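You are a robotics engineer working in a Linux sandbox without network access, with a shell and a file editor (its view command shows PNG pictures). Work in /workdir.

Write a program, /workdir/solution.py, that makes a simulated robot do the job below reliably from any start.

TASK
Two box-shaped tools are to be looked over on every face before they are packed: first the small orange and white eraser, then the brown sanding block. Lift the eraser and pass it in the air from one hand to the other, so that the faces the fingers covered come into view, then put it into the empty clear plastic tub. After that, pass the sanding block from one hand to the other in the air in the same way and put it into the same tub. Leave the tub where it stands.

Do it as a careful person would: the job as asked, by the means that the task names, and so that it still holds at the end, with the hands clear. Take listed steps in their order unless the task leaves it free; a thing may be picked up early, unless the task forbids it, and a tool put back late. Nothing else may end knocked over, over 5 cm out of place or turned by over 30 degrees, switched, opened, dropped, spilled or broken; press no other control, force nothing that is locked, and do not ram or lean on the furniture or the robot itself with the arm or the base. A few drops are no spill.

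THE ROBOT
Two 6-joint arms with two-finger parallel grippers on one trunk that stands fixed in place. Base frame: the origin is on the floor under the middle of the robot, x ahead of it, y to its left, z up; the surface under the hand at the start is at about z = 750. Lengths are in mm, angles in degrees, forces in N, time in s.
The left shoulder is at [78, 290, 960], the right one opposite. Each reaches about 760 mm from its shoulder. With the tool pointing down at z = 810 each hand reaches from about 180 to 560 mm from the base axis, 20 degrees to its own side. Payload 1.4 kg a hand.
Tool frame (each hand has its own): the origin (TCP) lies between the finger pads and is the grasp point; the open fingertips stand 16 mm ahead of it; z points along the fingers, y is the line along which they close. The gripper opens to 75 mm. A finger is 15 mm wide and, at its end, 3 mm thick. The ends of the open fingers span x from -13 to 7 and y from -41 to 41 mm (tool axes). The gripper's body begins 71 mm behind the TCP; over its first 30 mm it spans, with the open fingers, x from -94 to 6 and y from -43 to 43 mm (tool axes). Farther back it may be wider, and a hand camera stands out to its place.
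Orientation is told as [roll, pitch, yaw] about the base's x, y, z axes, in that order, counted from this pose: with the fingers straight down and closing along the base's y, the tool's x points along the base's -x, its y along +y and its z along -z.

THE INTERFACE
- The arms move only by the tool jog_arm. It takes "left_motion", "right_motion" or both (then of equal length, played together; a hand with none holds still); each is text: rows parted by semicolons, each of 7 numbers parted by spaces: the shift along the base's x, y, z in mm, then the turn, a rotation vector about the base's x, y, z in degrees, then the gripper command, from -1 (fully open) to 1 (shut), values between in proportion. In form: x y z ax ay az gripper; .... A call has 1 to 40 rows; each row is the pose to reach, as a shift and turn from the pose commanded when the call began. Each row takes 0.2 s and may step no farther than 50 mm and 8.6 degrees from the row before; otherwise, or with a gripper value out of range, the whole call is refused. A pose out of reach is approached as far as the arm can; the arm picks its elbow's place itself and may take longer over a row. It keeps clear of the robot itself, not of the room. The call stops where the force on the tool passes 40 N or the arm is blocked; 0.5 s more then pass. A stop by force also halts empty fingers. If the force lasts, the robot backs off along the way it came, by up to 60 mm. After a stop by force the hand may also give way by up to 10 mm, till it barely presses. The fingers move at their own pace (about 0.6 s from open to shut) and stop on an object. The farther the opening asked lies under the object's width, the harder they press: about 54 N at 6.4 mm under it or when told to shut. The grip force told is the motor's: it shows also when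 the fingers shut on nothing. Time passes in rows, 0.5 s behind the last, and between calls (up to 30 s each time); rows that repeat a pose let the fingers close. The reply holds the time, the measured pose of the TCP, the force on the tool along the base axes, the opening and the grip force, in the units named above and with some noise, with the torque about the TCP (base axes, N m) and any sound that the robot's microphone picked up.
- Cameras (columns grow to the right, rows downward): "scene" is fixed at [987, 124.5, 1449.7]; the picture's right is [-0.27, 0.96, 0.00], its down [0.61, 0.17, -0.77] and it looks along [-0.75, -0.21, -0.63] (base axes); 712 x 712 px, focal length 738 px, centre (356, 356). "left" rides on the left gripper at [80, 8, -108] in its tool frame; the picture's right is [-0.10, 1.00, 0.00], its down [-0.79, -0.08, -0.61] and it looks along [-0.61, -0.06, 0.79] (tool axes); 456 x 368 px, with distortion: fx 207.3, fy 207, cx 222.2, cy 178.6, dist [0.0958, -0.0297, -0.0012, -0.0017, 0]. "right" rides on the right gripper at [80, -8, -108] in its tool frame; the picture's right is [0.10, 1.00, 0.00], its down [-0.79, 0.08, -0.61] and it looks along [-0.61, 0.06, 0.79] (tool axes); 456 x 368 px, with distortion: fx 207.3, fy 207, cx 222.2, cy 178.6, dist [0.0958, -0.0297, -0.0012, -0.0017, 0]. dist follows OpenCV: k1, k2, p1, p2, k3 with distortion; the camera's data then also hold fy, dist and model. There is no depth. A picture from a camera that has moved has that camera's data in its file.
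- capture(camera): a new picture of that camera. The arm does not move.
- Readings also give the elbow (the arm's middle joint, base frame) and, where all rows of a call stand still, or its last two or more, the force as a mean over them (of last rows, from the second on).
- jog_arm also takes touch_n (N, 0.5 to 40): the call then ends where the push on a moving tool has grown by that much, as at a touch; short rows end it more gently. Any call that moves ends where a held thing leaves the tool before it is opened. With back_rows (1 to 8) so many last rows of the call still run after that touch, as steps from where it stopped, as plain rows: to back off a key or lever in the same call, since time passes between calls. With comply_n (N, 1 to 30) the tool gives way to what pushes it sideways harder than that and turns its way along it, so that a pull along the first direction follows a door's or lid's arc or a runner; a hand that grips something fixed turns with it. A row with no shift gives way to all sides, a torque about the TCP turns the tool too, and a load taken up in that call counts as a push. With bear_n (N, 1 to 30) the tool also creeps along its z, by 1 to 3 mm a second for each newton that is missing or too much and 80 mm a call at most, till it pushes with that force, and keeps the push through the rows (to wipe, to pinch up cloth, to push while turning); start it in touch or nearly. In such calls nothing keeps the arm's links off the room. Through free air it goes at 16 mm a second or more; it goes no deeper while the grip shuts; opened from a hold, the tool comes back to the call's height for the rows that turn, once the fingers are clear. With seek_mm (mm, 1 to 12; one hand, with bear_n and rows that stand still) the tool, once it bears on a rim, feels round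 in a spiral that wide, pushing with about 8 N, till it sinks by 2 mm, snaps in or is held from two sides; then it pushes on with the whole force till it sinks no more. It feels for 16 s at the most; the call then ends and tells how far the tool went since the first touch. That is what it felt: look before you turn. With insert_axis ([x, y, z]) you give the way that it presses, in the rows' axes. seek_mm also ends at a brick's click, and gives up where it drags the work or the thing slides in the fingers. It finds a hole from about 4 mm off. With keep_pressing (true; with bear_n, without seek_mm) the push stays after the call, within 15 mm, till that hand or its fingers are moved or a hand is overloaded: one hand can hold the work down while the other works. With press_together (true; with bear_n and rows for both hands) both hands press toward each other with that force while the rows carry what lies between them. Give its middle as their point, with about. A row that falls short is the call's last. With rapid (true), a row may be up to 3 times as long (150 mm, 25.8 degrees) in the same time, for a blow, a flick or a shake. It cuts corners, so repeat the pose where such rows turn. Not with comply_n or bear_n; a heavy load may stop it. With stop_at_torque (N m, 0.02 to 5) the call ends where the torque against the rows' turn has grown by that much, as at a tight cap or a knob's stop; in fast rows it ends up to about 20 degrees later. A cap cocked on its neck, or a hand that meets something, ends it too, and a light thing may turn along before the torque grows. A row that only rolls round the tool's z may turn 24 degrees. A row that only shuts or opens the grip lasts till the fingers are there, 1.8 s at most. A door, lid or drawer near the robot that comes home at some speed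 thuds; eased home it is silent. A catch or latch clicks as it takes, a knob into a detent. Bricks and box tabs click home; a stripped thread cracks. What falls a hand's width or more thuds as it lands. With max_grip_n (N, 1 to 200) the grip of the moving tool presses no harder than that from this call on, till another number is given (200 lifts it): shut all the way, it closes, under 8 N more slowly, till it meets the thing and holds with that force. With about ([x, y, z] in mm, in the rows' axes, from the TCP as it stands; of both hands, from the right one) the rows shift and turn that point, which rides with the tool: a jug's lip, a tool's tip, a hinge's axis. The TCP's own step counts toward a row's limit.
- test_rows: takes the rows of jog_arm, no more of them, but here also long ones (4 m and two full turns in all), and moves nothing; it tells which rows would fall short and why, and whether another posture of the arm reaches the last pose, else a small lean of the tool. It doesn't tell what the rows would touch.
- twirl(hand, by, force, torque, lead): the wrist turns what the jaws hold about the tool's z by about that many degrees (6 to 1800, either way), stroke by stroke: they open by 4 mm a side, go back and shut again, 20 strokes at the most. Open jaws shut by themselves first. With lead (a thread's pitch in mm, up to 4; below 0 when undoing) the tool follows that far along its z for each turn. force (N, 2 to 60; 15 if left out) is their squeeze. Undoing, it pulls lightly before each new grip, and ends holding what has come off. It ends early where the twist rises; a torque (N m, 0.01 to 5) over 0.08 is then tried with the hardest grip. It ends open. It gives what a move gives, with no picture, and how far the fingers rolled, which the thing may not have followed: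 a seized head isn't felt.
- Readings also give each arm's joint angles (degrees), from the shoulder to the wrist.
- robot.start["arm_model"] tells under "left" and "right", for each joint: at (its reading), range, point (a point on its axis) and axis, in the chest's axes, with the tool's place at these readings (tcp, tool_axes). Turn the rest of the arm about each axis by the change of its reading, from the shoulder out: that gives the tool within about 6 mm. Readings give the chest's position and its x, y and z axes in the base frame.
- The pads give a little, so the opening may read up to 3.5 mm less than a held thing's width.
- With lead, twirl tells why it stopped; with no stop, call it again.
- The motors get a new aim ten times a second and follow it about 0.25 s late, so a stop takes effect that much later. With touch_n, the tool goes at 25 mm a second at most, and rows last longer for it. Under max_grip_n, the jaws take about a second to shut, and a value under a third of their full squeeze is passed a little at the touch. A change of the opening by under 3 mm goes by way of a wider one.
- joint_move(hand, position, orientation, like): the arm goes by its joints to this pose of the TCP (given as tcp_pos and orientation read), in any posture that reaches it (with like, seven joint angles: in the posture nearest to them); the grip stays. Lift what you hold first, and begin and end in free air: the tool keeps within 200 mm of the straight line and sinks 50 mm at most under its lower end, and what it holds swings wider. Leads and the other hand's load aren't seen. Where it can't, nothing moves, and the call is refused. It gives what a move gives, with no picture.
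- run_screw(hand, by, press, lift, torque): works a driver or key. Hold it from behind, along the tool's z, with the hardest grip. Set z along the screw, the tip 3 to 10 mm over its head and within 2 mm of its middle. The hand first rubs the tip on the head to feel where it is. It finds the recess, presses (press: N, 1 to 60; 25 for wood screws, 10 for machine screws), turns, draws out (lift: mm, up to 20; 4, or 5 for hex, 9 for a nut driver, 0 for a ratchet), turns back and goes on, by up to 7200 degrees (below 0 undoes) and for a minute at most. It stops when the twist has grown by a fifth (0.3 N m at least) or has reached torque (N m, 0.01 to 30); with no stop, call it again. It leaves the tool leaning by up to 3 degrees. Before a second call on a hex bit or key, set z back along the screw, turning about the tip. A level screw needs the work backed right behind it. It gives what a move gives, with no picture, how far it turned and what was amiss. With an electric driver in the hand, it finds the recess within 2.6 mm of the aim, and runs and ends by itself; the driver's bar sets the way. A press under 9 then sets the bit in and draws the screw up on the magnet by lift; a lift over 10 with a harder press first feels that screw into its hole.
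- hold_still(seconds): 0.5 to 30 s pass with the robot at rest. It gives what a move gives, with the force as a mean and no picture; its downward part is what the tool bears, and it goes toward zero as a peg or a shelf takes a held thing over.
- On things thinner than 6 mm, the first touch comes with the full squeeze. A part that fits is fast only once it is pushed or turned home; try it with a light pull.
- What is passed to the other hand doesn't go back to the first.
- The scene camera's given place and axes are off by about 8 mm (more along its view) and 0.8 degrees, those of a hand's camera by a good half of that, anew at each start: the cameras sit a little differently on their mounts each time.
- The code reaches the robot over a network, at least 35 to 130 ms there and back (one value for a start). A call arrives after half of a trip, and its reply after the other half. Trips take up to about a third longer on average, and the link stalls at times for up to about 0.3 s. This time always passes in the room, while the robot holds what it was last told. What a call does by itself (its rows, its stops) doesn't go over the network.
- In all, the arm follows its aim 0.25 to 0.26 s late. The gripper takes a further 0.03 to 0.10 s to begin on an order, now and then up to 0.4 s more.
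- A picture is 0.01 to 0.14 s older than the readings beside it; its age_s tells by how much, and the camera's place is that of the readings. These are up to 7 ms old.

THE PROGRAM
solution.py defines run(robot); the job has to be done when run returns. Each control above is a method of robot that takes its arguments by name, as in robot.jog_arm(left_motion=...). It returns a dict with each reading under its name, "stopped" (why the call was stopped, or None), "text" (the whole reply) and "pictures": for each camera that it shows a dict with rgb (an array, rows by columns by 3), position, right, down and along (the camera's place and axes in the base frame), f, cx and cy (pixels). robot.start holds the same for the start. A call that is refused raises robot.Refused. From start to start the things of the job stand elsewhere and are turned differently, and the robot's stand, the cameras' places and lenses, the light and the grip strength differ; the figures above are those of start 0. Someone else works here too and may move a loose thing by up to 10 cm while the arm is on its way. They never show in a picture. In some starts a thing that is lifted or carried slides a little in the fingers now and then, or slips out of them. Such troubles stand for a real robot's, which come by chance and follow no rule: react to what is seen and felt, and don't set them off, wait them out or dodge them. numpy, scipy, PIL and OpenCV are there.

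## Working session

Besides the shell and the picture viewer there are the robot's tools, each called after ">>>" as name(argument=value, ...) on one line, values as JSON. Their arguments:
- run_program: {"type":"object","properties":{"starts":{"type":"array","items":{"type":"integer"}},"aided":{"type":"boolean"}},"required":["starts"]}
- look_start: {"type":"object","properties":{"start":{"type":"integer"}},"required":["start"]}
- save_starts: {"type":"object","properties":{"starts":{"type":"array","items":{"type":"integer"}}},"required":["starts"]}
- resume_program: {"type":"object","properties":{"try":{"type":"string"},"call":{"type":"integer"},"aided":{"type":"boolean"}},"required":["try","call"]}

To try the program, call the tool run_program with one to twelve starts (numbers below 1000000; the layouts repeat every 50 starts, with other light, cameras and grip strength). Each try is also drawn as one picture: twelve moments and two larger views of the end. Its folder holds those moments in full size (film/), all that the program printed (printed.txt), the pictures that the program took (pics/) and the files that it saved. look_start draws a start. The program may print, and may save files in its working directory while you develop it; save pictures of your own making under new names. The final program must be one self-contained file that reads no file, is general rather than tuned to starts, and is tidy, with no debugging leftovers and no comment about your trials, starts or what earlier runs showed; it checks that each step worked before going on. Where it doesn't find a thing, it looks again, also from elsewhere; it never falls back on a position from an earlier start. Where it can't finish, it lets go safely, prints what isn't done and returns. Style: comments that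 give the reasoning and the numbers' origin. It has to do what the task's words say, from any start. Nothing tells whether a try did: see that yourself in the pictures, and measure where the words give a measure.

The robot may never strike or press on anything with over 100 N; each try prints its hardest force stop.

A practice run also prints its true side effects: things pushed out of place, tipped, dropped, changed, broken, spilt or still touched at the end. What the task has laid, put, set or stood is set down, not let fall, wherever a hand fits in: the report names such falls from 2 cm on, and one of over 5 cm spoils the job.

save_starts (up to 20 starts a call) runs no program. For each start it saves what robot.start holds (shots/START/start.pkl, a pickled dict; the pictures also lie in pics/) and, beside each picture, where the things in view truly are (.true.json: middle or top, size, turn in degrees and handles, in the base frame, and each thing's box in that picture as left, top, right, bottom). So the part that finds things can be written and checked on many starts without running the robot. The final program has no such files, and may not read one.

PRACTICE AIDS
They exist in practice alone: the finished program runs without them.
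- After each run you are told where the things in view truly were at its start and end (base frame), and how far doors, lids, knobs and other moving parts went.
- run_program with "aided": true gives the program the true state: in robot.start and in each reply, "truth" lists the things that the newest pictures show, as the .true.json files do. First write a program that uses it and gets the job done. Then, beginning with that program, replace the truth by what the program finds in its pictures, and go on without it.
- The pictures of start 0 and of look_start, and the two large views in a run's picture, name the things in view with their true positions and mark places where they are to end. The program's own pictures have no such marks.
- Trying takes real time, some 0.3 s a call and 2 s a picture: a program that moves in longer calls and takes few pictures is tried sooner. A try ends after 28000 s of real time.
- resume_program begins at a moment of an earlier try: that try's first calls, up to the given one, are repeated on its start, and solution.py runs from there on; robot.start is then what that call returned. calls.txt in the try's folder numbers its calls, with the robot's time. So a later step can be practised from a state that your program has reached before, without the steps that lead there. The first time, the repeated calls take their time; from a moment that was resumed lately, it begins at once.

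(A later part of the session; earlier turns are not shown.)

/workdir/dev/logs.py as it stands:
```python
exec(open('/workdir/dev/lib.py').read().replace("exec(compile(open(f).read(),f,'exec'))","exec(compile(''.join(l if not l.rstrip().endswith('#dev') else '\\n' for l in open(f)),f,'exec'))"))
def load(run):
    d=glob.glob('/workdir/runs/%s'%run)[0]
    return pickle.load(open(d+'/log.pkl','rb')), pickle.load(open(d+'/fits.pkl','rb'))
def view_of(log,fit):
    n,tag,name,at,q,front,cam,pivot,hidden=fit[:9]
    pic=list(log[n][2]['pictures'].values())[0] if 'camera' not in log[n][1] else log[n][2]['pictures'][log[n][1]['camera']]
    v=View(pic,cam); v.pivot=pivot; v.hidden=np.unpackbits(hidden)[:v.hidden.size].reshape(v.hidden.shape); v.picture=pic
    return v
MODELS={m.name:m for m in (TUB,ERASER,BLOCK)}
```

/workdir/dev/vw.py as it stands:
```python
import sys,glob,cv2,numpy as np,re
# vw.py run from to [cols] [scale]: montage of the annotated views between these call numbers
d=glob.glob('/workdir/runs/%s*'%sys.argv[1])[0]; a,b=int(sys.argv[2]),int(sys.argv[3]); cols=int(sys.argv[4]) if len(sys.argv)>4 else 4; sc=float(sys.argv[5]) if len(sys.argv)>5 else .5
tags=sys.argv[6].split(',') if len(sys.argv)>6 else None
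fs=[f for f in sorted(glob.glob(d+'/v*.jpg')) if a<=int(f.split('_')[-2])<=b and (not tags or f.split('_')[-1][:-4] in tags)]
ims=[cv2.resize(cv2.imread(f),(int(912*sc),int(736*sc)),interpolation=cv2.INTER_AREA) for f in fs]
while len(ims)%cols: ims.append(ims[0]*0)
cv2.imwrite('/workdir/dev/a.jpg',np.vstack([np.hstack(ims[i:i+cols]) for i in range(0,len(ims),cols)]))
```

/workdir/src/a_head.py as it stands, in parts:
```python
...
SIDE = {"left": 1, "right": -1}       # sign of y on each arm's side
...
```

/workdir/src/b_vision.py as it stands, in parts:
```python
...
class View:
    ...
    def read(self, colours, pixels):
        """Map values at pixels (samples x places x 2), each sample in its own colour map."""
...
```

View /workdir/dev/a.jpg

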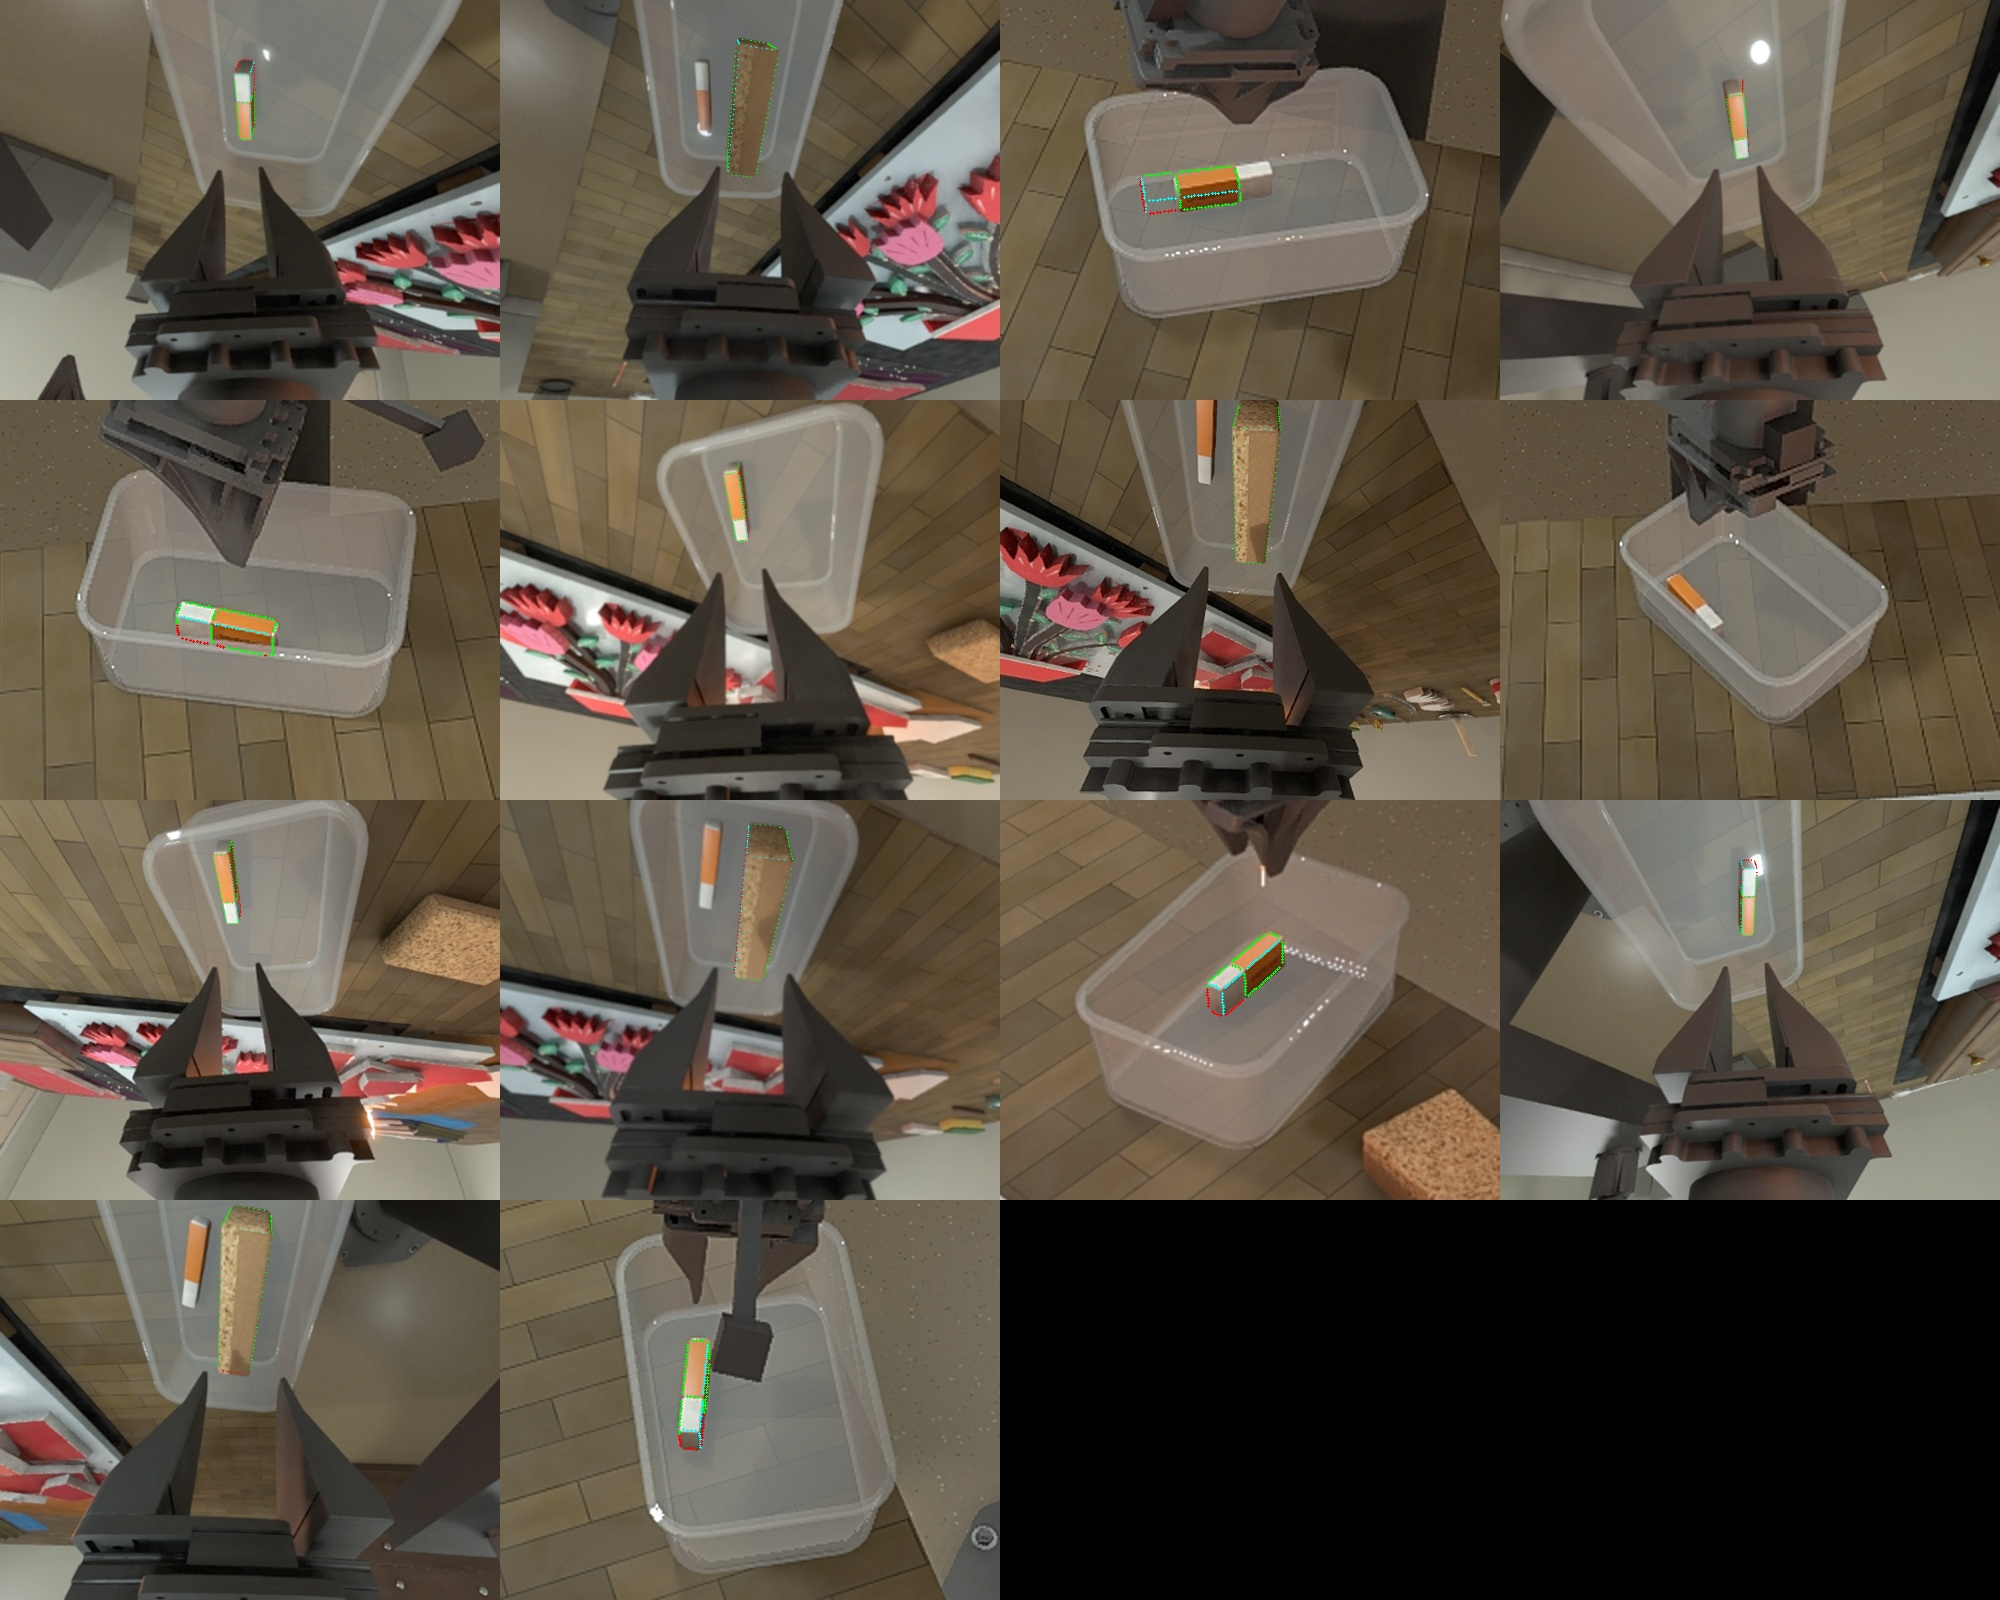

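```bash
cd /workdir && cat runs/010_start2/notes.txt | sed -n 14,70p; python3 dev/vw.py 010_start2 16 60 5 0.44
```

```text
[11] closed 20.80
[13] load right 0.64 [18.5  0.9 31. ] [ 0.4 -2.3  2.6] was [20.5 -0.1 11.1] op 20.80
[13] passing 13.79 23.48 13.28 [-25.1 -15.3   1.2  -0.1  -0.1   0.2] pitch -10.55 [13.8  0.   6.6]
[14] right travel off [ -2.7  -3.1 -13.6] [-0.  0. -0.] raised 70.88
[16] left travel off [ 2.  -1.8 -3.1] [-0.  0.  0.] raised 0.00
[17] load right 0.60 [15.2  0.5 36.8] [-0.2 -7.4  0.9] was [18.5  0.9 31. ] op 20.80
[18] pass 0.61 [-5.6 -6.6 23.3] [ 10.6 -28.  -23.7]
[21] pass 0.95 [ 0.4  1.7 -6.8] [ 0.8 -1.2 -0.1]
[21]   steer [-0.2  1.7 -5.8] [ 0.6 -0.8  0.3]
[23] pass 0.74 [ 0.9  0.5 -2.1] [ 0.3 -0.2  0.7]
[23]   steer [ 0.5  0.7 -3.1] [ 0.7 -0.3  0.6]
[25] pass 0.61 [ 0.6 -0.5 -1.6] [ 0.6 -0.1  0.8]
[25]   steer [-0.2 -1.  -2.9] [ 0.6 -0.   1.1]
[27] pass 0.73 [ 0.2 -1.5 -1.4] [-0.4 -0.7  1. ]
[27]   steer [-0.4 -0.9 -0.9] [-0.4 -0.5  1.1]
[29] pass 0.68 [-0.5  2.2 -0.1] [-1.2 -0.3 -1.4]
[29]   steer [ 0.6  2.3 -0.2] [-1.5 -0.5 -1.4]
[31] closed 11.10 20.80
[34] right travel off [ 1.3  2.9 -3.8] [0. 0. 0.] raised 0.00
[35] load left 0.93 [15.4  2.   0.9] [ 0.2 14.9  0.6] was [13.3 -0.2  3.6] op 10.80
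[35] placing 12.55 28.83 11.59 [-18.  -26.6] [172.1  15.7  -1.8 -12.9] 0.89
[36] left travel off [ 2.4 -0.6  2.5] [ 0. -0. -0.] raised 4.23
[37] load left 0.88 [13.6 -0.   4.3] [ 0.5 12.7  0.5] was [15.4  2.   0.9] op 10.70
[37] tub 1.00 [-0.5  7.  -7.5] [ 2.7  4.  -2. ]
[37] placing 17.35 18.06 11.68 [-20.3 -26.1] [172.4  11.8  -3.2 -13.5] 0.97
[41] load left 0.93 [13.3 -0.1  5.2] [ 0.1 12.2  0.5] was [13.6 -0.   4.3] op 10.70
[41] tub 0.92 [ 3.7 -0.9  2.4] [-0.1  0.5  0.4]
[41]   steer [ 3.2 -2.5  3.5] [-0.6  0.3  0.2]
[45] load left 0.82 [13.1  0.1  5.7] [ 0.1 12.   0.5] was [13.3 -0.1  5.2] op 10.70
[45] tub 0.90 [-0.8 -2.2  0.7] [-0.1  0.2 -0.2]
[45]   steer [ 1.4 -2.2  2.2] [-0.2 -0.2 -0.5]
[49] load left 0.94 [13.2  4.   2.4] [ 0.8 13.1  0.8] was [13.1  0.1  5.7] op 10.70
[49] tub 0.98 [ -4.    8.  -13.2] [ 1.9  1.2 -0. ]
[54] load left 0.93 [13.3 -0.1  5.3] [ 0.3 12.3  0.6] was [13.2  4.   2.4] op 10.70
[54] tub 1.00 [10.8 -9.4 13.2] [-2.5 -1.2 -0.6]
[54] down [-16.8 -22.6  20.7] [-20.3 -26.1  17.8]
[58] survey tub 0.88 [474.1 -27.3 750. ] 2
[58] survey sanding block 0.99 [547.1 266.6 765. ] 2
[58] grasp left 2.99 25.72 134.20
[60] left travel off [-1.7  2.  -0.8] [-0. -0.  0.] raised 22.21
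[61] hover 0.96 [-6.6 -0.  -3.8] [-0.   0.1 -0. ]
[61] grasp left 5.27 24.08 128.40
[65] pick 0.07 [-1.4  3.8  0.5] [ 0.  -0.1 -0.1]
```

View /workdir/dev/a.jpg

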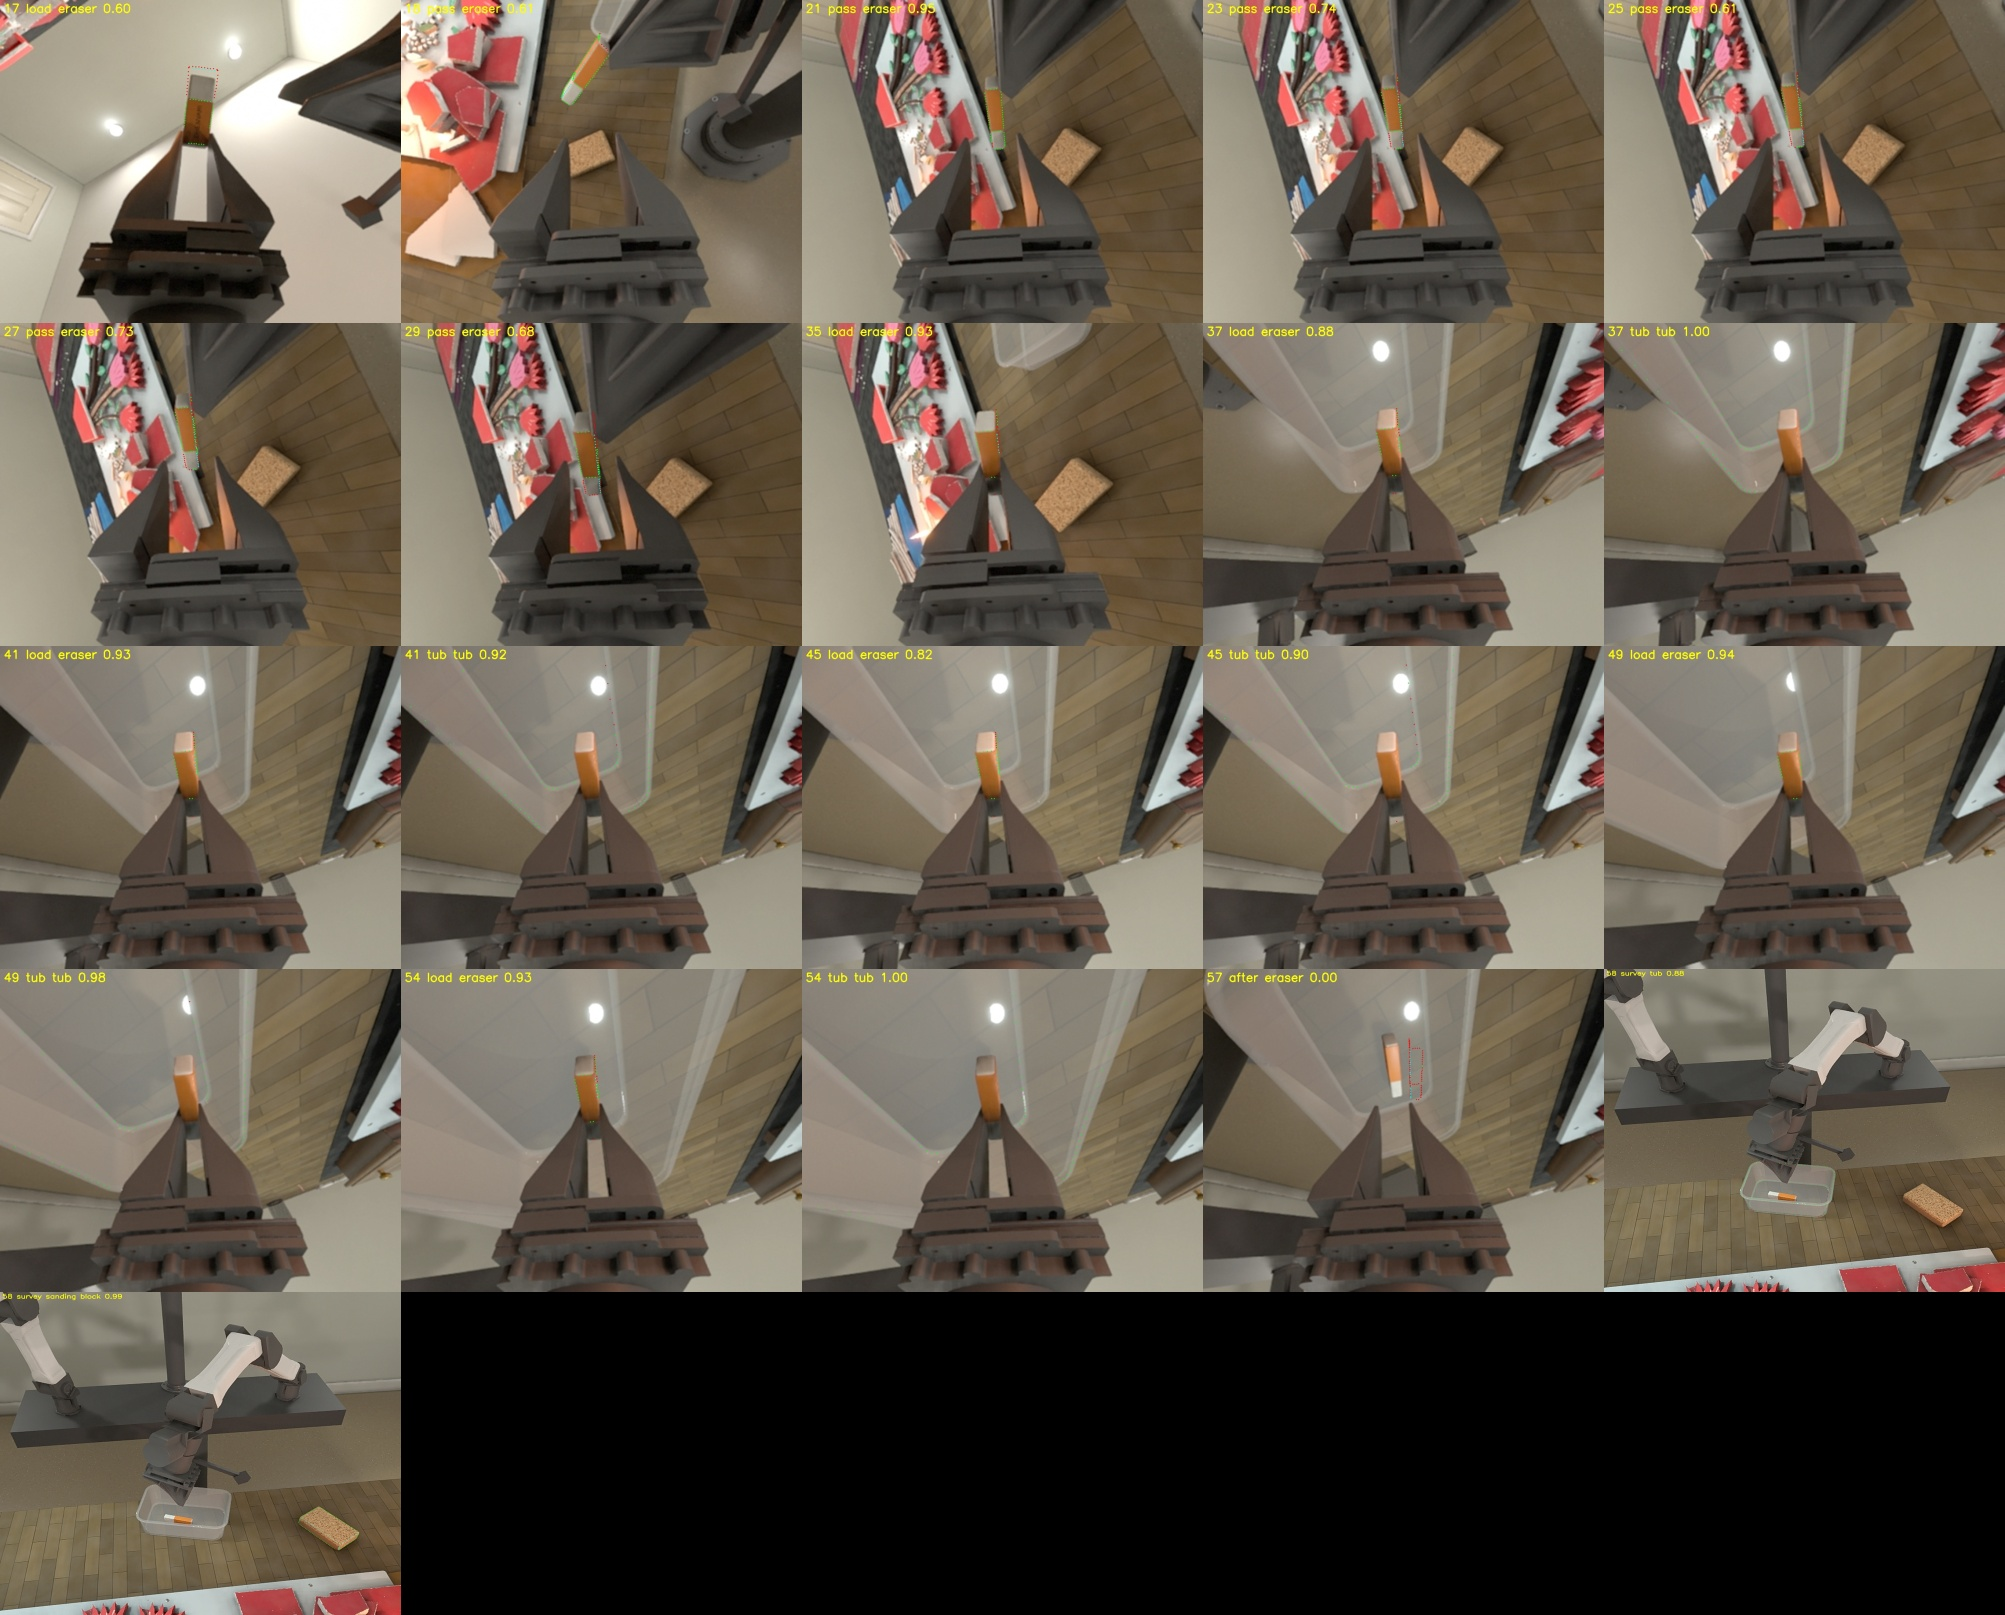

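```bash
cd /workdir && cat runs/010_start2/notes.txt | sed -n 1,16p; python3 dev/vw.py 010_start2 4 18 4 0.55; cat > dev/tr.py <<'EOF'
exec(open('/workdir/dev/logs.py').read())
# tr.py run name from to: the true pose of a thing at each call
log,fits=load(sys.argv[1]); name=sys.argv[2]
for n,(c,a,r) in enumerate(log):
    if not int(sys.argv[3])<=n<=int(sys.argv[4]): continue
    t=[t for t in r.get('truth',[]) if name in t['name']]
    txt=[l for l in r.get('text','').split('\n') if not l.startswith(('left','right','chest','t:'))]
    print(n,c,list(a)[0] if c!='capture' and a else a,r.get('t'),[(x['centre'],x['yaw'],x['tilt'],x['foot_top_z']) for x in t],*[(r.get(s+'_tcp_pos'),r.get(s+'_opening'),r.get(s+'_gripper_force')) for s in SIDE if s+'_motion' in a],r.get('stopped') or '',*txt)
EOF
python3 dev/tr.py 010_start2 eraser 4 36
```

```text
[1] left travel off [-1.2  1.2  0. ] [ 0. -0. -0.] raised 0.00
[2] right travel off [ 4.3 -0.1 -1.3] [ 0. -0.  0.] raised 0.00
[3] survey tub 0.95 [475.7 -28.3 750. ] 2
[3] survey eraser 1.00 [ 447.5 -263.6  756. ] 2
[3] survey sanding block 1.00 [547.1 266.6 765. ] 2
[3] grasp right 0.13 28.63 98.91
[5] right travel off [-2.   0.5 -1. ] [-0.  0.  0.] raised 0.00
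[6] hover 0.98 [-10.   -8.1   1.3] [0.  0.1 0.1]
[6] grasp right 0.46 27.56 98.03
[8] pick 1.00 [ 2.4 -0.9 -0.3] [-1.6  1.1 -0.3]
[8]   steer [-0.4  1.3 -0.8] [-1.5  1.  -0.1]
[10] pick 1.00 [ 1.2  2.3 -0.2] [ 0.7 -0.1 -0.1]
[10]   steer [-0.8  0.9 -1.1] [ 0.6  0.3 -0.4]
[11] closed 20.80
[13] load right 0.64 [18.5  0.9 31. ] [ 0.4 -2.3  2.6] was [20.5 -0.1 11.1] op 20.80
[13] passing 13.79 23.48 13.28 [-25.1 -15.3   1.2  -0.1  -0.1   0.2] pitch -10.55 [13.8  0.   6.6]
4 jog_arm right_motion 15.3 [([445.0, -271.0, 756.0], 143.0, 0, [750.0, 762.0])] ([296.4, -460.1, 1001.3], 46.1, 0.1) 
5 jog_arm right_motion 17.9 [([445.0, -271.0, 756.0], 143.0, 0, [750.0, 762.0])] ([460.5, -272.8, 863.4], 46.1, 0.1) 
6 capture {'camera': 'right'} None [([445.0, -271.0, 756.0], 143.0, 0, [750.0, 762.0])]  taken
7 jog_arm right_motion 20.5 [([445.0, -271.0, 756.0], 143.0, 0, [750.0, 762.0])] ([456.2, -282.4, 789.5], 46.1, 0.0) 
8 capture {'camera': 'right'} None [([445.0, -271.0, 756.0], 143.0, 0, [750.0, 762.0])]  taken
9 jog_arm right_motion 22.3 [([445.0, -271.0, 756.0], 143.0, 0, [750.0, 762.0])] ([457.7, -281.1, 768.5], 46.1, 0.0) 
10 capture {'camera': 'right'} None [([445.0, -271.0, 756.0], 143.0, 0, [750.0, 762.0])]  taken
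11 jog_arm right_motion 24.1 [([445.0, -271.0, 756.0], 142.0, 0, [750.0, 762.0])] ([458.3, -280.8, 768.5], 20.8, 58.0) 
12 jog_arm right_motion 26.2 [([452.0, -274.0, 821.0], 140.0, 50, [793.0, 848.0])] ([457.6, -278.5, 861.1], 20.8, 58.0) 
13 capture {'camera': 'right'} None [([452.0, -274.0, 821.0], 140.0, 50, [793.0, 848.0])]  taken
14 jog_arm right_motion 37.1 [([496.0, 203.0, 967.0], 42.0, 130, [942.0, 992.0])] ([467.6, 187.8, 964.8], 20.8, 57.9) 
15 jog_arm left_motion 38.5 [([496.0, 203.0, 967.0], 42.0, 130, [942.0, 992.0])] ([301.3, 460.1, 999.8], 37.9, 0.0) 
16 jog_arm left_motion 42.8 [([496.0, 203.0, 966.0], 42.0, 130, [941.0, 991.0])] ([475.0, 273.9, 998.7], 37.9, 0.0) 
17 capture {'camera': 'right'} None [([496.0, 203.0, 966.0], 42.0, 130, [941.0, 991.0])]  taken
18 capture {'camera': 'left'} None [([496.0, 203.0, 966.0], 42.0, 130, [941.0, 991.0])]  taken
19 jog_arm left_motion 46.1 [([496.0, 203.0, 966.0], 42.0, 130, [941.0, 991.0])] ([492.4, 234.6, 992.9], 37.9, 0.0) 
20 jog_arm left_motion 47.2 [([496.0, 203.0, 966.0], 42.0, 130, [941.0, 991.0])] ([494.2, 234.3, 994.4], 37.9, 0.0) 
21 capture {'camera': 'left'} None [([496.0, 203.0, 966.0], 42.0, 130, [941.0, 991.0])]  taken
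22 jog_arm left_motion 49.0 [([496.0, 203.0, 966.0], 42.0, 130, [941.0, 991.0])] ([493.9, 235.6, 989.7], 37.9, 0.1) 
23 capture {'camera': 'left'} None [([496.0, 203.0, 966.0], 42.0, 130, [940.0, 991.0])]  taken
24 jog_arm left_motion 50.4 [([496.0, 203.0, 965.0], 42.0, 130, [940.0, 990.0])] ([494.6, 236.5, 988.3], 37.9, 0.0) 
25 capture {'camera': 'left'} None [([496.0, 203.0, 965.0], 42.0, 130, [940.0, 990.0])]  taken
26 jog_arm left_motion 51.9 [([496.0, 203.0, 965.0], 42.0, 130, [940.0, 990.0])] ([494.1, 234.9, 984.6], 37.9, 0.0) 
27 capture {'camera': 'left'} None [([496.0, 203.0, 965.0], 42.0, 130, [940.0, 990.0])]  taken
28 jog_arm left_motion 54.3 [([496.0, 203.0, 965.0], 42.0, 130, [940.0, 990.0])] ([503.4, 211.8, 962.7], 37.9, 0.1) 
29 capture {'camera': 'left'} None [([496.0, 203.0, 965.0], 42.0, 130, [940.0, 990.0])]  taken
30 capture {'camera': 'scene'} None [([496.0, 203.0, 965.0], 42.0, 130, [940.0, 990.0])]  taken
31 jog_arm left_motion 56.5 [([495.0, 203.0, 964.0], 42.0, 130, [939.0, 989.0])] ([504.2, 211.9, 960.9], 11.1, 58.1) 
32 jog_arm right_motion 57.8 [([495.0, 203.0, 964.0], 42.0, 130, [939.0, 989.0])] ([467.1, 187.8, 962.0], 41.8, 0.1) 
33 jog_arm right_motion 59.6 [([495.0, 203.0, 964.0], 42.0, 130, [938.0, 989.0])] ([400.9, 172.2, 960.3], 41.8, 0.0) 
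34 jog_arm right_motion 65.3 [([495.0, 203.0, 963.0], 42.0, 131, [938.0, 989.0])] ([298.7, -462.9, 1003.8], 41.8, 0.0) 
35 capture {'camera': 'left'} None [([495.0, 203.0, 963.0], 42.0, 131, [938.0, 989.0])]  taken
36 jog_arm left_motion 73.4 [([475.0, -35.0, 862.0], -112.0, 73, [845.0, 879.0])] ([477.8, -32.6, 864.3], 10.7, 58.1) 
```

View /workdir/dev/a.jpg

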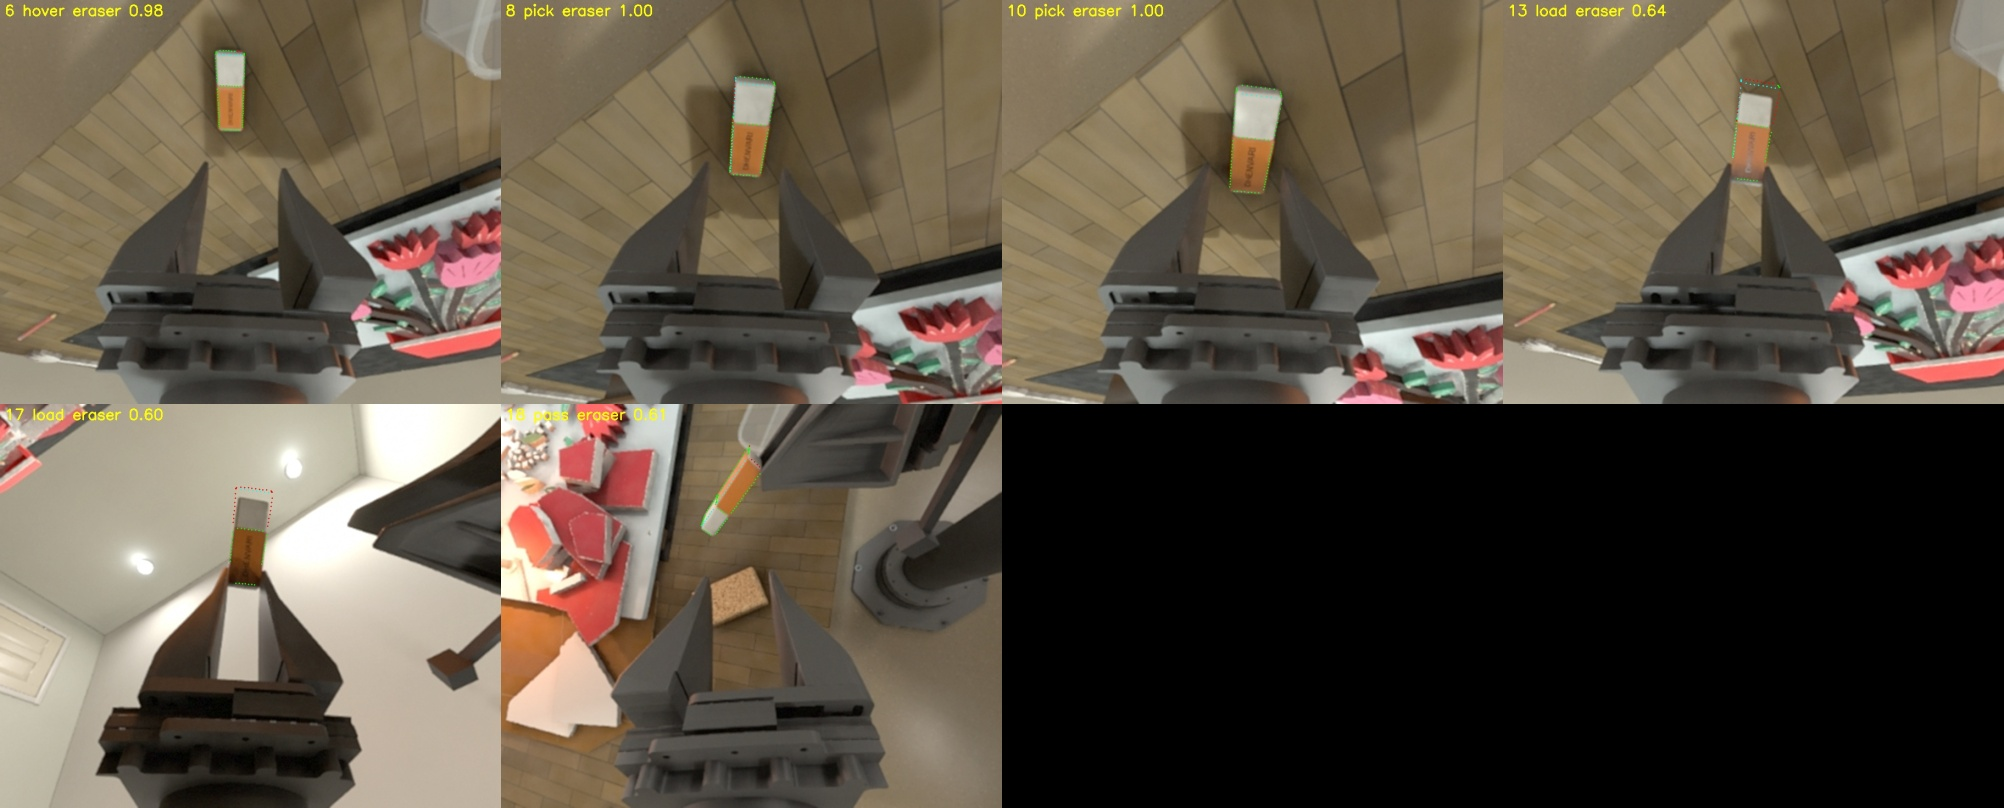

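```bash
cd /workdir && python3 dev/tr.py 010_start2 eraser 36 57 | cut -c1-200; for s in 3 5 8; do echo == $s; grep -E "tub |down|load|travel" runs/010_start$s/notes.txt | cut -c1-150; done
```

```text
36 jog_arm left_motion 73.4 [([475.0, -35.0, 862.0], -112.0, 73, [845.0, 879.0])] ([477.8, -32.6, 864.3], 10.7, 58.1) 
37 capture {'camera': 'left'} None [([475.0, -35.0, 862.0], -112.0, 73, [845.0, 879.0])]  taken
38 jog_arm left_motion 76.8 [([487.0, -41.0, 849.0], -114.0, 75, [834.0, 865.0])] ([491.7, -37.4, 851.9], 10.7, 58.1) 
39 jog_arm left_motion 77.8 [([481.0, -37.0, 837.0], -114.0, 77, [822.0, 853.0])] ([484.4, -36.7, 842.0], 10.7, 58.1) 
40 jog_arm left_motion 79.0 [([482.0, -35.0, 839.0], -114.0, 77, [824.0, 855.0])] ([488.1, -33.2, 843.9], 10.7, 58.1) 
41 capture {'camera': 'left'} None [([482.0, -35.0, 839.0], -114.0, 77, [824.0, 855.0])]  taken
42 jog_arm left_motion 80.5 [([485.0, -39.0, 844.0], -114.0, 77, [828.0, 860.0])] ([491.8, -37.0, 849.3], 10.7, 57.7) 
43 jog_arm left_motion 81.5 [([485.0, -36.0, 841.0], -114.0, 77, [825.0, 856.0])] ([491.6, -34.4, 846.1], 10.7, 58.1) 
44 jog_arm left_motion 82.5 [([484.0, -35.0, 840.0], -113.0, 77, [825.0, 856.0])] ([489.3, -35.6, 845.9], 10.7, 58.0) 
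45 capture {'camera': 'left'} None [([484.0, -35.0, 840.0], -113.0, 77, [825.0, 856.0])]  taken
46 jog_arm left_motion 85.9 [([490.0, -54.0, 795.0], -113.0, 77, [779.0, 810.0])] ([497.8, -56.1, 799.5], 10.7, 58.3) 
47 jog_arm left_motion 86.7 [([485.0, -51.0, 786.0], -114.0, 78, [771.0, 802.0])] ([493.5, -54.3, 791.7], 10.7, 58.2) 
48 jog_arm left_motion 87.7 [([494.0, -61.0, 801.0], -114.0, 76, [785.0, 816.0])] ([492.4, -53.1, 786.4], 10.7, 58.3) 
49 capture {'camera': 'left'} None [([496.0, -63.0, 800.0], -114.0, 75, [784.0, 816.0])]  taken
50 jog_arm left_motion 89.3 [([465.0, -35.0, 773.0], -113.0, 78, [757.0, 788.0])] ([496.7, -55.7, 796.6], 10.7, 58.2) 
51 jog_arm left_motion 91.0 [([472.0, -40.0, 768.0], -113.0, 81, [754.0, 782.0])] ([480.8, -43.1, 776.7], 10.7, 58.1) 
52 jog_arm left_motion 92.0 [([484.0, -54.0, 770.0], -113.0, 78, [754.0, 785.0])] ([490.8, -52.5, 774.7], 10.7, 58.0) 
53 jog_arm left_motion 93.4 [([492.0, -59.0, 769.0], -113.0, 76, [754.0, 784.0])] ([497.1, -59.5, 772.3], 10.7, 58.5) 
54 capture {'camera': 'left'} None [([492.0, -59.0, 769.0], -113.0, 76, [754.0, 784.0])]  taken
55 jog_arm left_motion 95.5 [([495.0, -61.0, 765.0], -112.0, 90, [754.0, 776.0])] ([496.8, -59.6, 766.9], 23.8, 0.0) 
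56 jog_arm left_motion 97.7 [([481.0, -49.0, 765.0], -113.0, 90, [754.0, 776.0])] ([484.2, -25.0, 840.9], 23.8, 0.0) 
57 capture {'camera': 'left'} None [([481.0, -49.0, 765.0], -113.0, 90, [754.0, 776.0])]  taken
== 3
[1] left travel off [3.6 0.3 1.1] [-0. -0. -0.] raised 0.00
[2] right travel off [ 2.6 -2.  -0.4] [-0. -0.  0.] raised 0.00
[3] survey tub 0.91 [456.3 -30.8 750. ] 2
[5] right travel off [2.3 2.  0. ] [-0. -0. -0.] raised 0.00
[21] load right 1.00 [21.7  0.2  3.7] [ 0.6 23.6  0.9] was [22.1  1.4  3.8] op 20.90
[22] right travel off [ -0.8  -3.  -15.6] [-0.  0.  0.] raised 30.11
[24] left travel off [-2.6 -0.9 -2.5] [-0.  0.  0.] raised 0.00
[25] load right 0.31 [19.7  0.3  4.8] [ 1.2 16.6  1.8] was [21.7  0.2  3.7] op 20.90
[38] right travel off [ 1.6  2.9 -3.8] [0. 0. 0.] raised 0.40
[39] load left 0.90 [19.1 -1.  12. ] [0.4 9.  0.5] was [21.2 -0.4  8.2] op 10.40
[40] left travel off [ 3.3  0.1 -5.1] [-0. -0.  0.] raised 0.00
[41] load left 0.90 [18.9 -0.4 14.8] [-0.2  9.2  0.4] was [19.1 -1.  12. ] op 10.40
[41] tub 0.96 [ 2.   3.5 -0.7] [ 2.3  3.3 -1.9]
[43] load left 0.90 [17.7 -0.1 15.2] [0.  8.5 0.3] was [18.9 -0.4 14.8] op 10.30
[43] tub 0.90 [1.4 0.1 0.8] [-0.1 -0.3  0.1]
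[46] load left 0.90 [17.7 -0.3 15.2] [0.3 8.1 0.5] was [17.7 -0.1 15.2] op 10.30
[46] tub 0.88 [ 1.2 -3.6  1.4] [ 0.3 -0.3 -0.3]
[50] load left 0.90 [18.3  0.  15.5] [0.1 8.7 0.1] was [17.7 -0.3 15.2] op 10.30
[50] tub 0.90 [1.4 0.1 0. ] [-0.2  0.5  0.5]
[50] down [-35.3 -29.   19.9] [-34.5 -26.   16.9]
[54] survey tub 0.86 [456.  -30.4 750. ] 2
[56] left travel off [-0.5  2.5 -3.1] [-0. -0. -0.] raised 0.00
[65] load left 0.77 [27.4  0.   4.7] [-0.1 -1.  -0.3] was [27.5 -1.   5.1] op 61.60
[66] left travel off [ -5.9  -1.2 -11.1] [-0. -0. -0.] raised 62.13
[68] right travel off [ 1.7  2.1 -3.5] [0. 0. 0.] raised 0.00
[69] load left 0.76 [27.4 -0.2  7.4] [-0.1  0.8  0. ] was [27.4  0.   4.7] op 61.60
[87] left travel off [ 3.8  1.  -1.4] [ 0. -0. -0.] raised 0.00
[88] load right 0.89 [20.9  0.2  8.2] [-1.3 12.7  0.4] was [20.2  0.1  7.3] op 29.40
[89] right travel off [ 1.3  0.3 -1.9] [ 0. -0.  0.] raised 7.20
[90] load right 0.85 [20.6  0.1  8.7] [-1.1 12.9  0.3] was [20.9  0.2  8.2] op 29.40
[90] tub 1.00 [ -2.1 -20.2  -3. ] [-1.3  1.   2.7]
[91] right travel off [ 1.5 -0.  10. ] [ 0. -0. -0.] raised 0.00
[94] load right 0.88 [20.7  0.3  8.8] [-1.1 12.8  0.2] was [20.6  0.1  8.7] op 29.40
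[94] tub 0.95 [ 4.2  1.7 -1.8] [-1.2  2.1 -1.5]
[98] load right 0.88 [20.6  0.5  8.7] [-1.2 12.9  0.2] was [20.7  0.3  8.8] op 29.40
[98] tub 0.98 [-0.6  1.4  2. ] [-0.   0.1  0.1]
[102] load right 0.90 [20.4  0.2  8.7] [-1.1 12.8  0.1] was [20.6  0.5  8.7] op 29.40
[102] tub 0.98 [5.2 0.4 1.8] [ 0.5  0.2 -0.1]
[105] load right 0.90 [20.6  0.4  9.3] [-1.  12.8  0.2] was [20.4  0.2  8.7] op 29.40
[105] tub 0.97 [-0.3  1.8  0.3] [0.  0.2 0.3]
[105] down [-1.4 10.3 40.1] [-7.  11.3 35.6]
[109] right travel off [ -5.1   3.4 -11.1] [0. 0. 0.] raised 0.00
== 5
[1] left travel off [ 2.8  0.3 -0.9] [-0. -0. -0.] raised 0.00
[2] right travel off [ 4.3 -0.7  0.1] [ 0. -0. -0.] raised 0.00
[3] survey tub 0.95 [493.2 -26.9 750. ] 2
[5] right travel off [-0.6  0.8 -2.3] [-0.  0.  0.] raised 0.00
[17] load right 1.00 [19.4  0.4 12. ] [-0.9 13.5  1.2] was [18.   2.  11.7] op 21.10
[18] right travel off [ -3.5  -2.1 -11. ] [-0.  0. -0.] raised 37.17
[20] left travel off [-1.5 -0.5  0.5] [-0.  0.  0.] raised 0.00
[21] load right 0.45 [19.9 -0.2 12.2] [-0.  12.8  1.5] was [19.4  0.4 12. ] op 21.10
[36] right travel off [ 2.5  1.5 -4.3] [0. 0. 0.] raised 0.00
[37] load left 0.94 [22.1 -1.2  3.9] [-0.8 14.  -0.7] was [21.7  0.7  3.6] op 10.60
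[38] left travel off [ 0.7  0.8 -7.9] [0. 0. 0.] raised 0.00
[39] load left 0.94 [19.2  0.8  6. ] [-0.8 13.  -0.7] was [22.1 -1.2  3.9] op 10.60
[39] tub 0.95 [-8.4 -7.6  2. ] [-0.3  1.6 -1.9]
[42] load left 0.94 [20.3 -0.   6.4] [-0.8 12.9 -0.8] was [19.2  0.8  6. ] op 10.60
[42] tub 0.98 [-1.  -1.1 -0.1] [-0.1  0.3  0.1]
[44] load left 0.94 [19.6 -0.3  7.1] [-0.6 12.5 -0.8] was [20.3 -0.   6.4] op 10.60
[44] tub 0.97 [2.9 2.7 1.1] [-0.2 -0.2  0.3]
[49] load left 0.94 [24.2  0.2  0.1] [ 1.  17.1  0.9] was [19.6 -0.3  7.1] op 10.60
[49] tub 0.93 [0.8 0.4 0.1] [-0.1 -0.1  0.1]
[49] down [-36.6 -23.1  24.4] [-35.3 -23.4  17.2]
[53] survey tub 0.90 [493.3 -26.6 750. ] 2
[55] left travel off [-0.5  2.5  1.8] [-0.  0.  0.] raised 0.00
[63] load left 0.84 [24.4 -1.6  3.6] [-0.3 -1.1 -0.5] was [24.8 -1.2  3.7] op 61.40
[64] left travel off [ -3.3   2.6 -13.8] [-0.  0.  0.] raised 66.64
[66] right travel off [ 0.1  2.5 -5.3] [ 0.  0. -0.] raised 0.00
[67] load left 0.89 [25.8 -0.   5.4] [-0.3 -0.3 -0.5] was [24.4 -1.6  3.6] op 61.40
[81] left travel off [ 2.3 -0.4 -2.4] [ 0. -0. -0.] raised 0.00
[82] load right 0.90 [16.2  0.9  7.5] [-1.1 12.2  1. ] was [18.3 -1.2  4.4] op 29.40
[83] right travel off [ 2.6 -0.5 -2.4] [ 0. -0.  0.] raised 6.64
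[84] load right 0.83 [16.   0.6  8.2] [-1.  12.5  1. ] was [16.2  0.9  7.5] op 29.40
[84] tub 0.98 [-7.1 -9.6  0.9] [-1.   0.8  0.2]
[88] load right 0.88 [15.   0.9  6.1] [-1.5  9.6  1. ] was [16.   0.6  8.2] op 29.30
[88] tub 0.98 [-0.7  1.2  0.4] [ 0.1  0.1 -0.1]
[91] load right 0.90 [15.1  1.2  6.7] [-1.4 10.3  0.9] was [15.   0.9  6.1] op 29.30
[91] tub 0.99 [1.3 0.1 1.1] [ 0.1  0.3 -0.2]
[93] load right 0.89 [14.8  0.8  6.2] [-1.4 10.1  0.9] was [15.1  1.2  6.7] op 29.30
[93] tub 0.87 [ 3.2 -1.6  0. ] [ 0.5  0.6 -0.4]
[93] down [-11.5  17.5  34.7] [-6.3 14.6 38.3]
[97] right travel off [-1.7  3.  -7.8] [0. 0. 0.] raised 0.00
== 8
[1] left travel off [-1.1  1.2 -1.1] [-0. -0. -0.] raised 0.00
[2] right travel off [ 3.5  0.8 -0.6] [ 0. -0. -0.] raised 0.00
[3] survey tub 0.98 [384.8 -26.1 750. ] 2
[5] right travel off [-0.7 -0.8 -2.5] [-0.  0.  0.] raised 0.00
[7] right travel off [-2.6 -0.9 -0.5] [-0.  0. -0.] raised 0.00
[24] load right 0.94 [19.2 -0.2 14.6] [-0.2 -1.4  0.6] was [18.9  1.4 16.3] op 20.70
[25] right travel off [ -3.5  -3.2 -16.9] [-0. -0.  0.] raised 26.50
[27] left travel off [ 3.  -3.2 -0.6] [-0.  0.  0.] raised 0.00
[28] load right 0.88 [18.2  0.2 17.9] [-0.2 -1.5  0.3] was [19.2 -0.2 14.6] op 20.70
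[38] right travel off [ 1.4  1.3 -3.7] [-0. -0.  0.] raised 0.00
[39] load left 0.95 [12.8 -1.2  8.8] [ 0.  11.  -0.2] was [13.  -0.6  5.8] op 10.60
[40] left travel off [ 1.4 -1.9  6. ] [-0. -0. -0.] raised 12.37
[41] load left 0.62 [ 9.4 -0.9 16.1] [-0.4  7.7  0.9] was [12.8 -1.2  8.8] op 10.60
[41] tub 0.97 [13.5 20.9  0.8] [-0.3  1.3 -0.4]
[42] left travel off [-0.7  2.9 -4.9] [0. 0. 0.] raised 9.44
[44] load left 0.61 [ 9.3  0.  16.6] [-0.   7.6  0.2] was [ 9.4 -0.9 16.1] op 10.60
[44] tub 0.95 [ 0.4  0.9 -0.2] [0.4 0.2 0.3]
[47] load left 0.47 [ 9.6 -0.5 11.2] [-0.1 -1.1  0. ] was [ 9.3  0.  16.6] op 10.60
[47] tub 0.98 [ 0.9 -0.4  1.3] [-0.3 -0.2 -0.1]
[50] load left 0.44 [ 8.7  0.  14.3] [-0.   1.9 -0.2] was [ 9.3  0.  16.6] op 10.60
[50] tub 0.98 [-1.2 -0.9 -0.5] [-0.1  0.  -0.2]
[50] down [-28.2 -27.1  19.4] [-27.3 -25.6  17.1]
[54] survey tub 0.90 [384.6 -26.4 750. ] 2
[56] left travel off [ -1.8   2.7 -12. ] [-0.  0.  0.] raised 0.00
[58] left travel off [ 0.7 -0.7  0.2] [-0. -0. -0.] raised 0.00
[75] load left 0.86 [27.9  0.2  1.1] [-0.9 13.7 -0.1] was [27.4 -0.1  1.3] op 61.10
[76] left travel off [ -1.8   0.3 -12.3] [-0.  0. -0.] raised 58.88
[78] right travel off [ 2.1  2.3 -3.9] [ 0.  0. -0.] raised 0.00
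[79] load left 0.92 [27.  -0.   1.9] [ 0.6 13.8 -0.1] was [27.9  0.2  1.1] op 61.10
[92] left travel off [ 0.7 -1.3 -4.2] [ 0.  0. -0.] raised 0.00
[93] load right 0.84 [20.9  1.1  7.2] [-0.6  6.9  0.3] was [21.6  0.4  7.1] op 29.00
[94] right travel off [ 3.7 -2.9 -6.7] [0. 0. 0.] raised 9.21
[95] load right 0.79 [20.4  0.4  6.6] [-0.5  6.3  0.2] was [20.9  1.1  7.2] op 28.90
[95] tub 0.94 [19.7 29.9  2.2] [ 0.7 -2.9 -1.7]
[96] right travel off [ 1.   1.3 -0.5] [ 0. -0. -0.] raised 0.00
[98] load right 0.83 [20.7  0.5  7.6] [-0.5  7.7  0.3] was [20.4  0.4  6.6] op 28.90
[98] tub 0.98 [-2.8 -0.3  0.8] [ 0.1 -0.3 -0.2]
[100] load right 0.80 [20.8  0.6  7.2] [-0.4  6.7  0.1] was [20.7  0.5  7.6] op 28.90
[100] tub 0.96 [-2.8  0.1  0.5] [0.2 0.2 0. ]
[102] load right 0.91 [20.6  0.2  6.6] [-0.4  6.2  0.2] was [20.8  0.6  7.2] op 28.90
[102] tub 0.98 [-1.  -1.   0.5] [0.1 0.5 0.1]
[102] down [-1.4 11.4 34.7] [-1.  10.9 36.4]
[106] right travel off [-5.9 -1.  -7.1] [ 0.  0. -0.] raised 0.00
```

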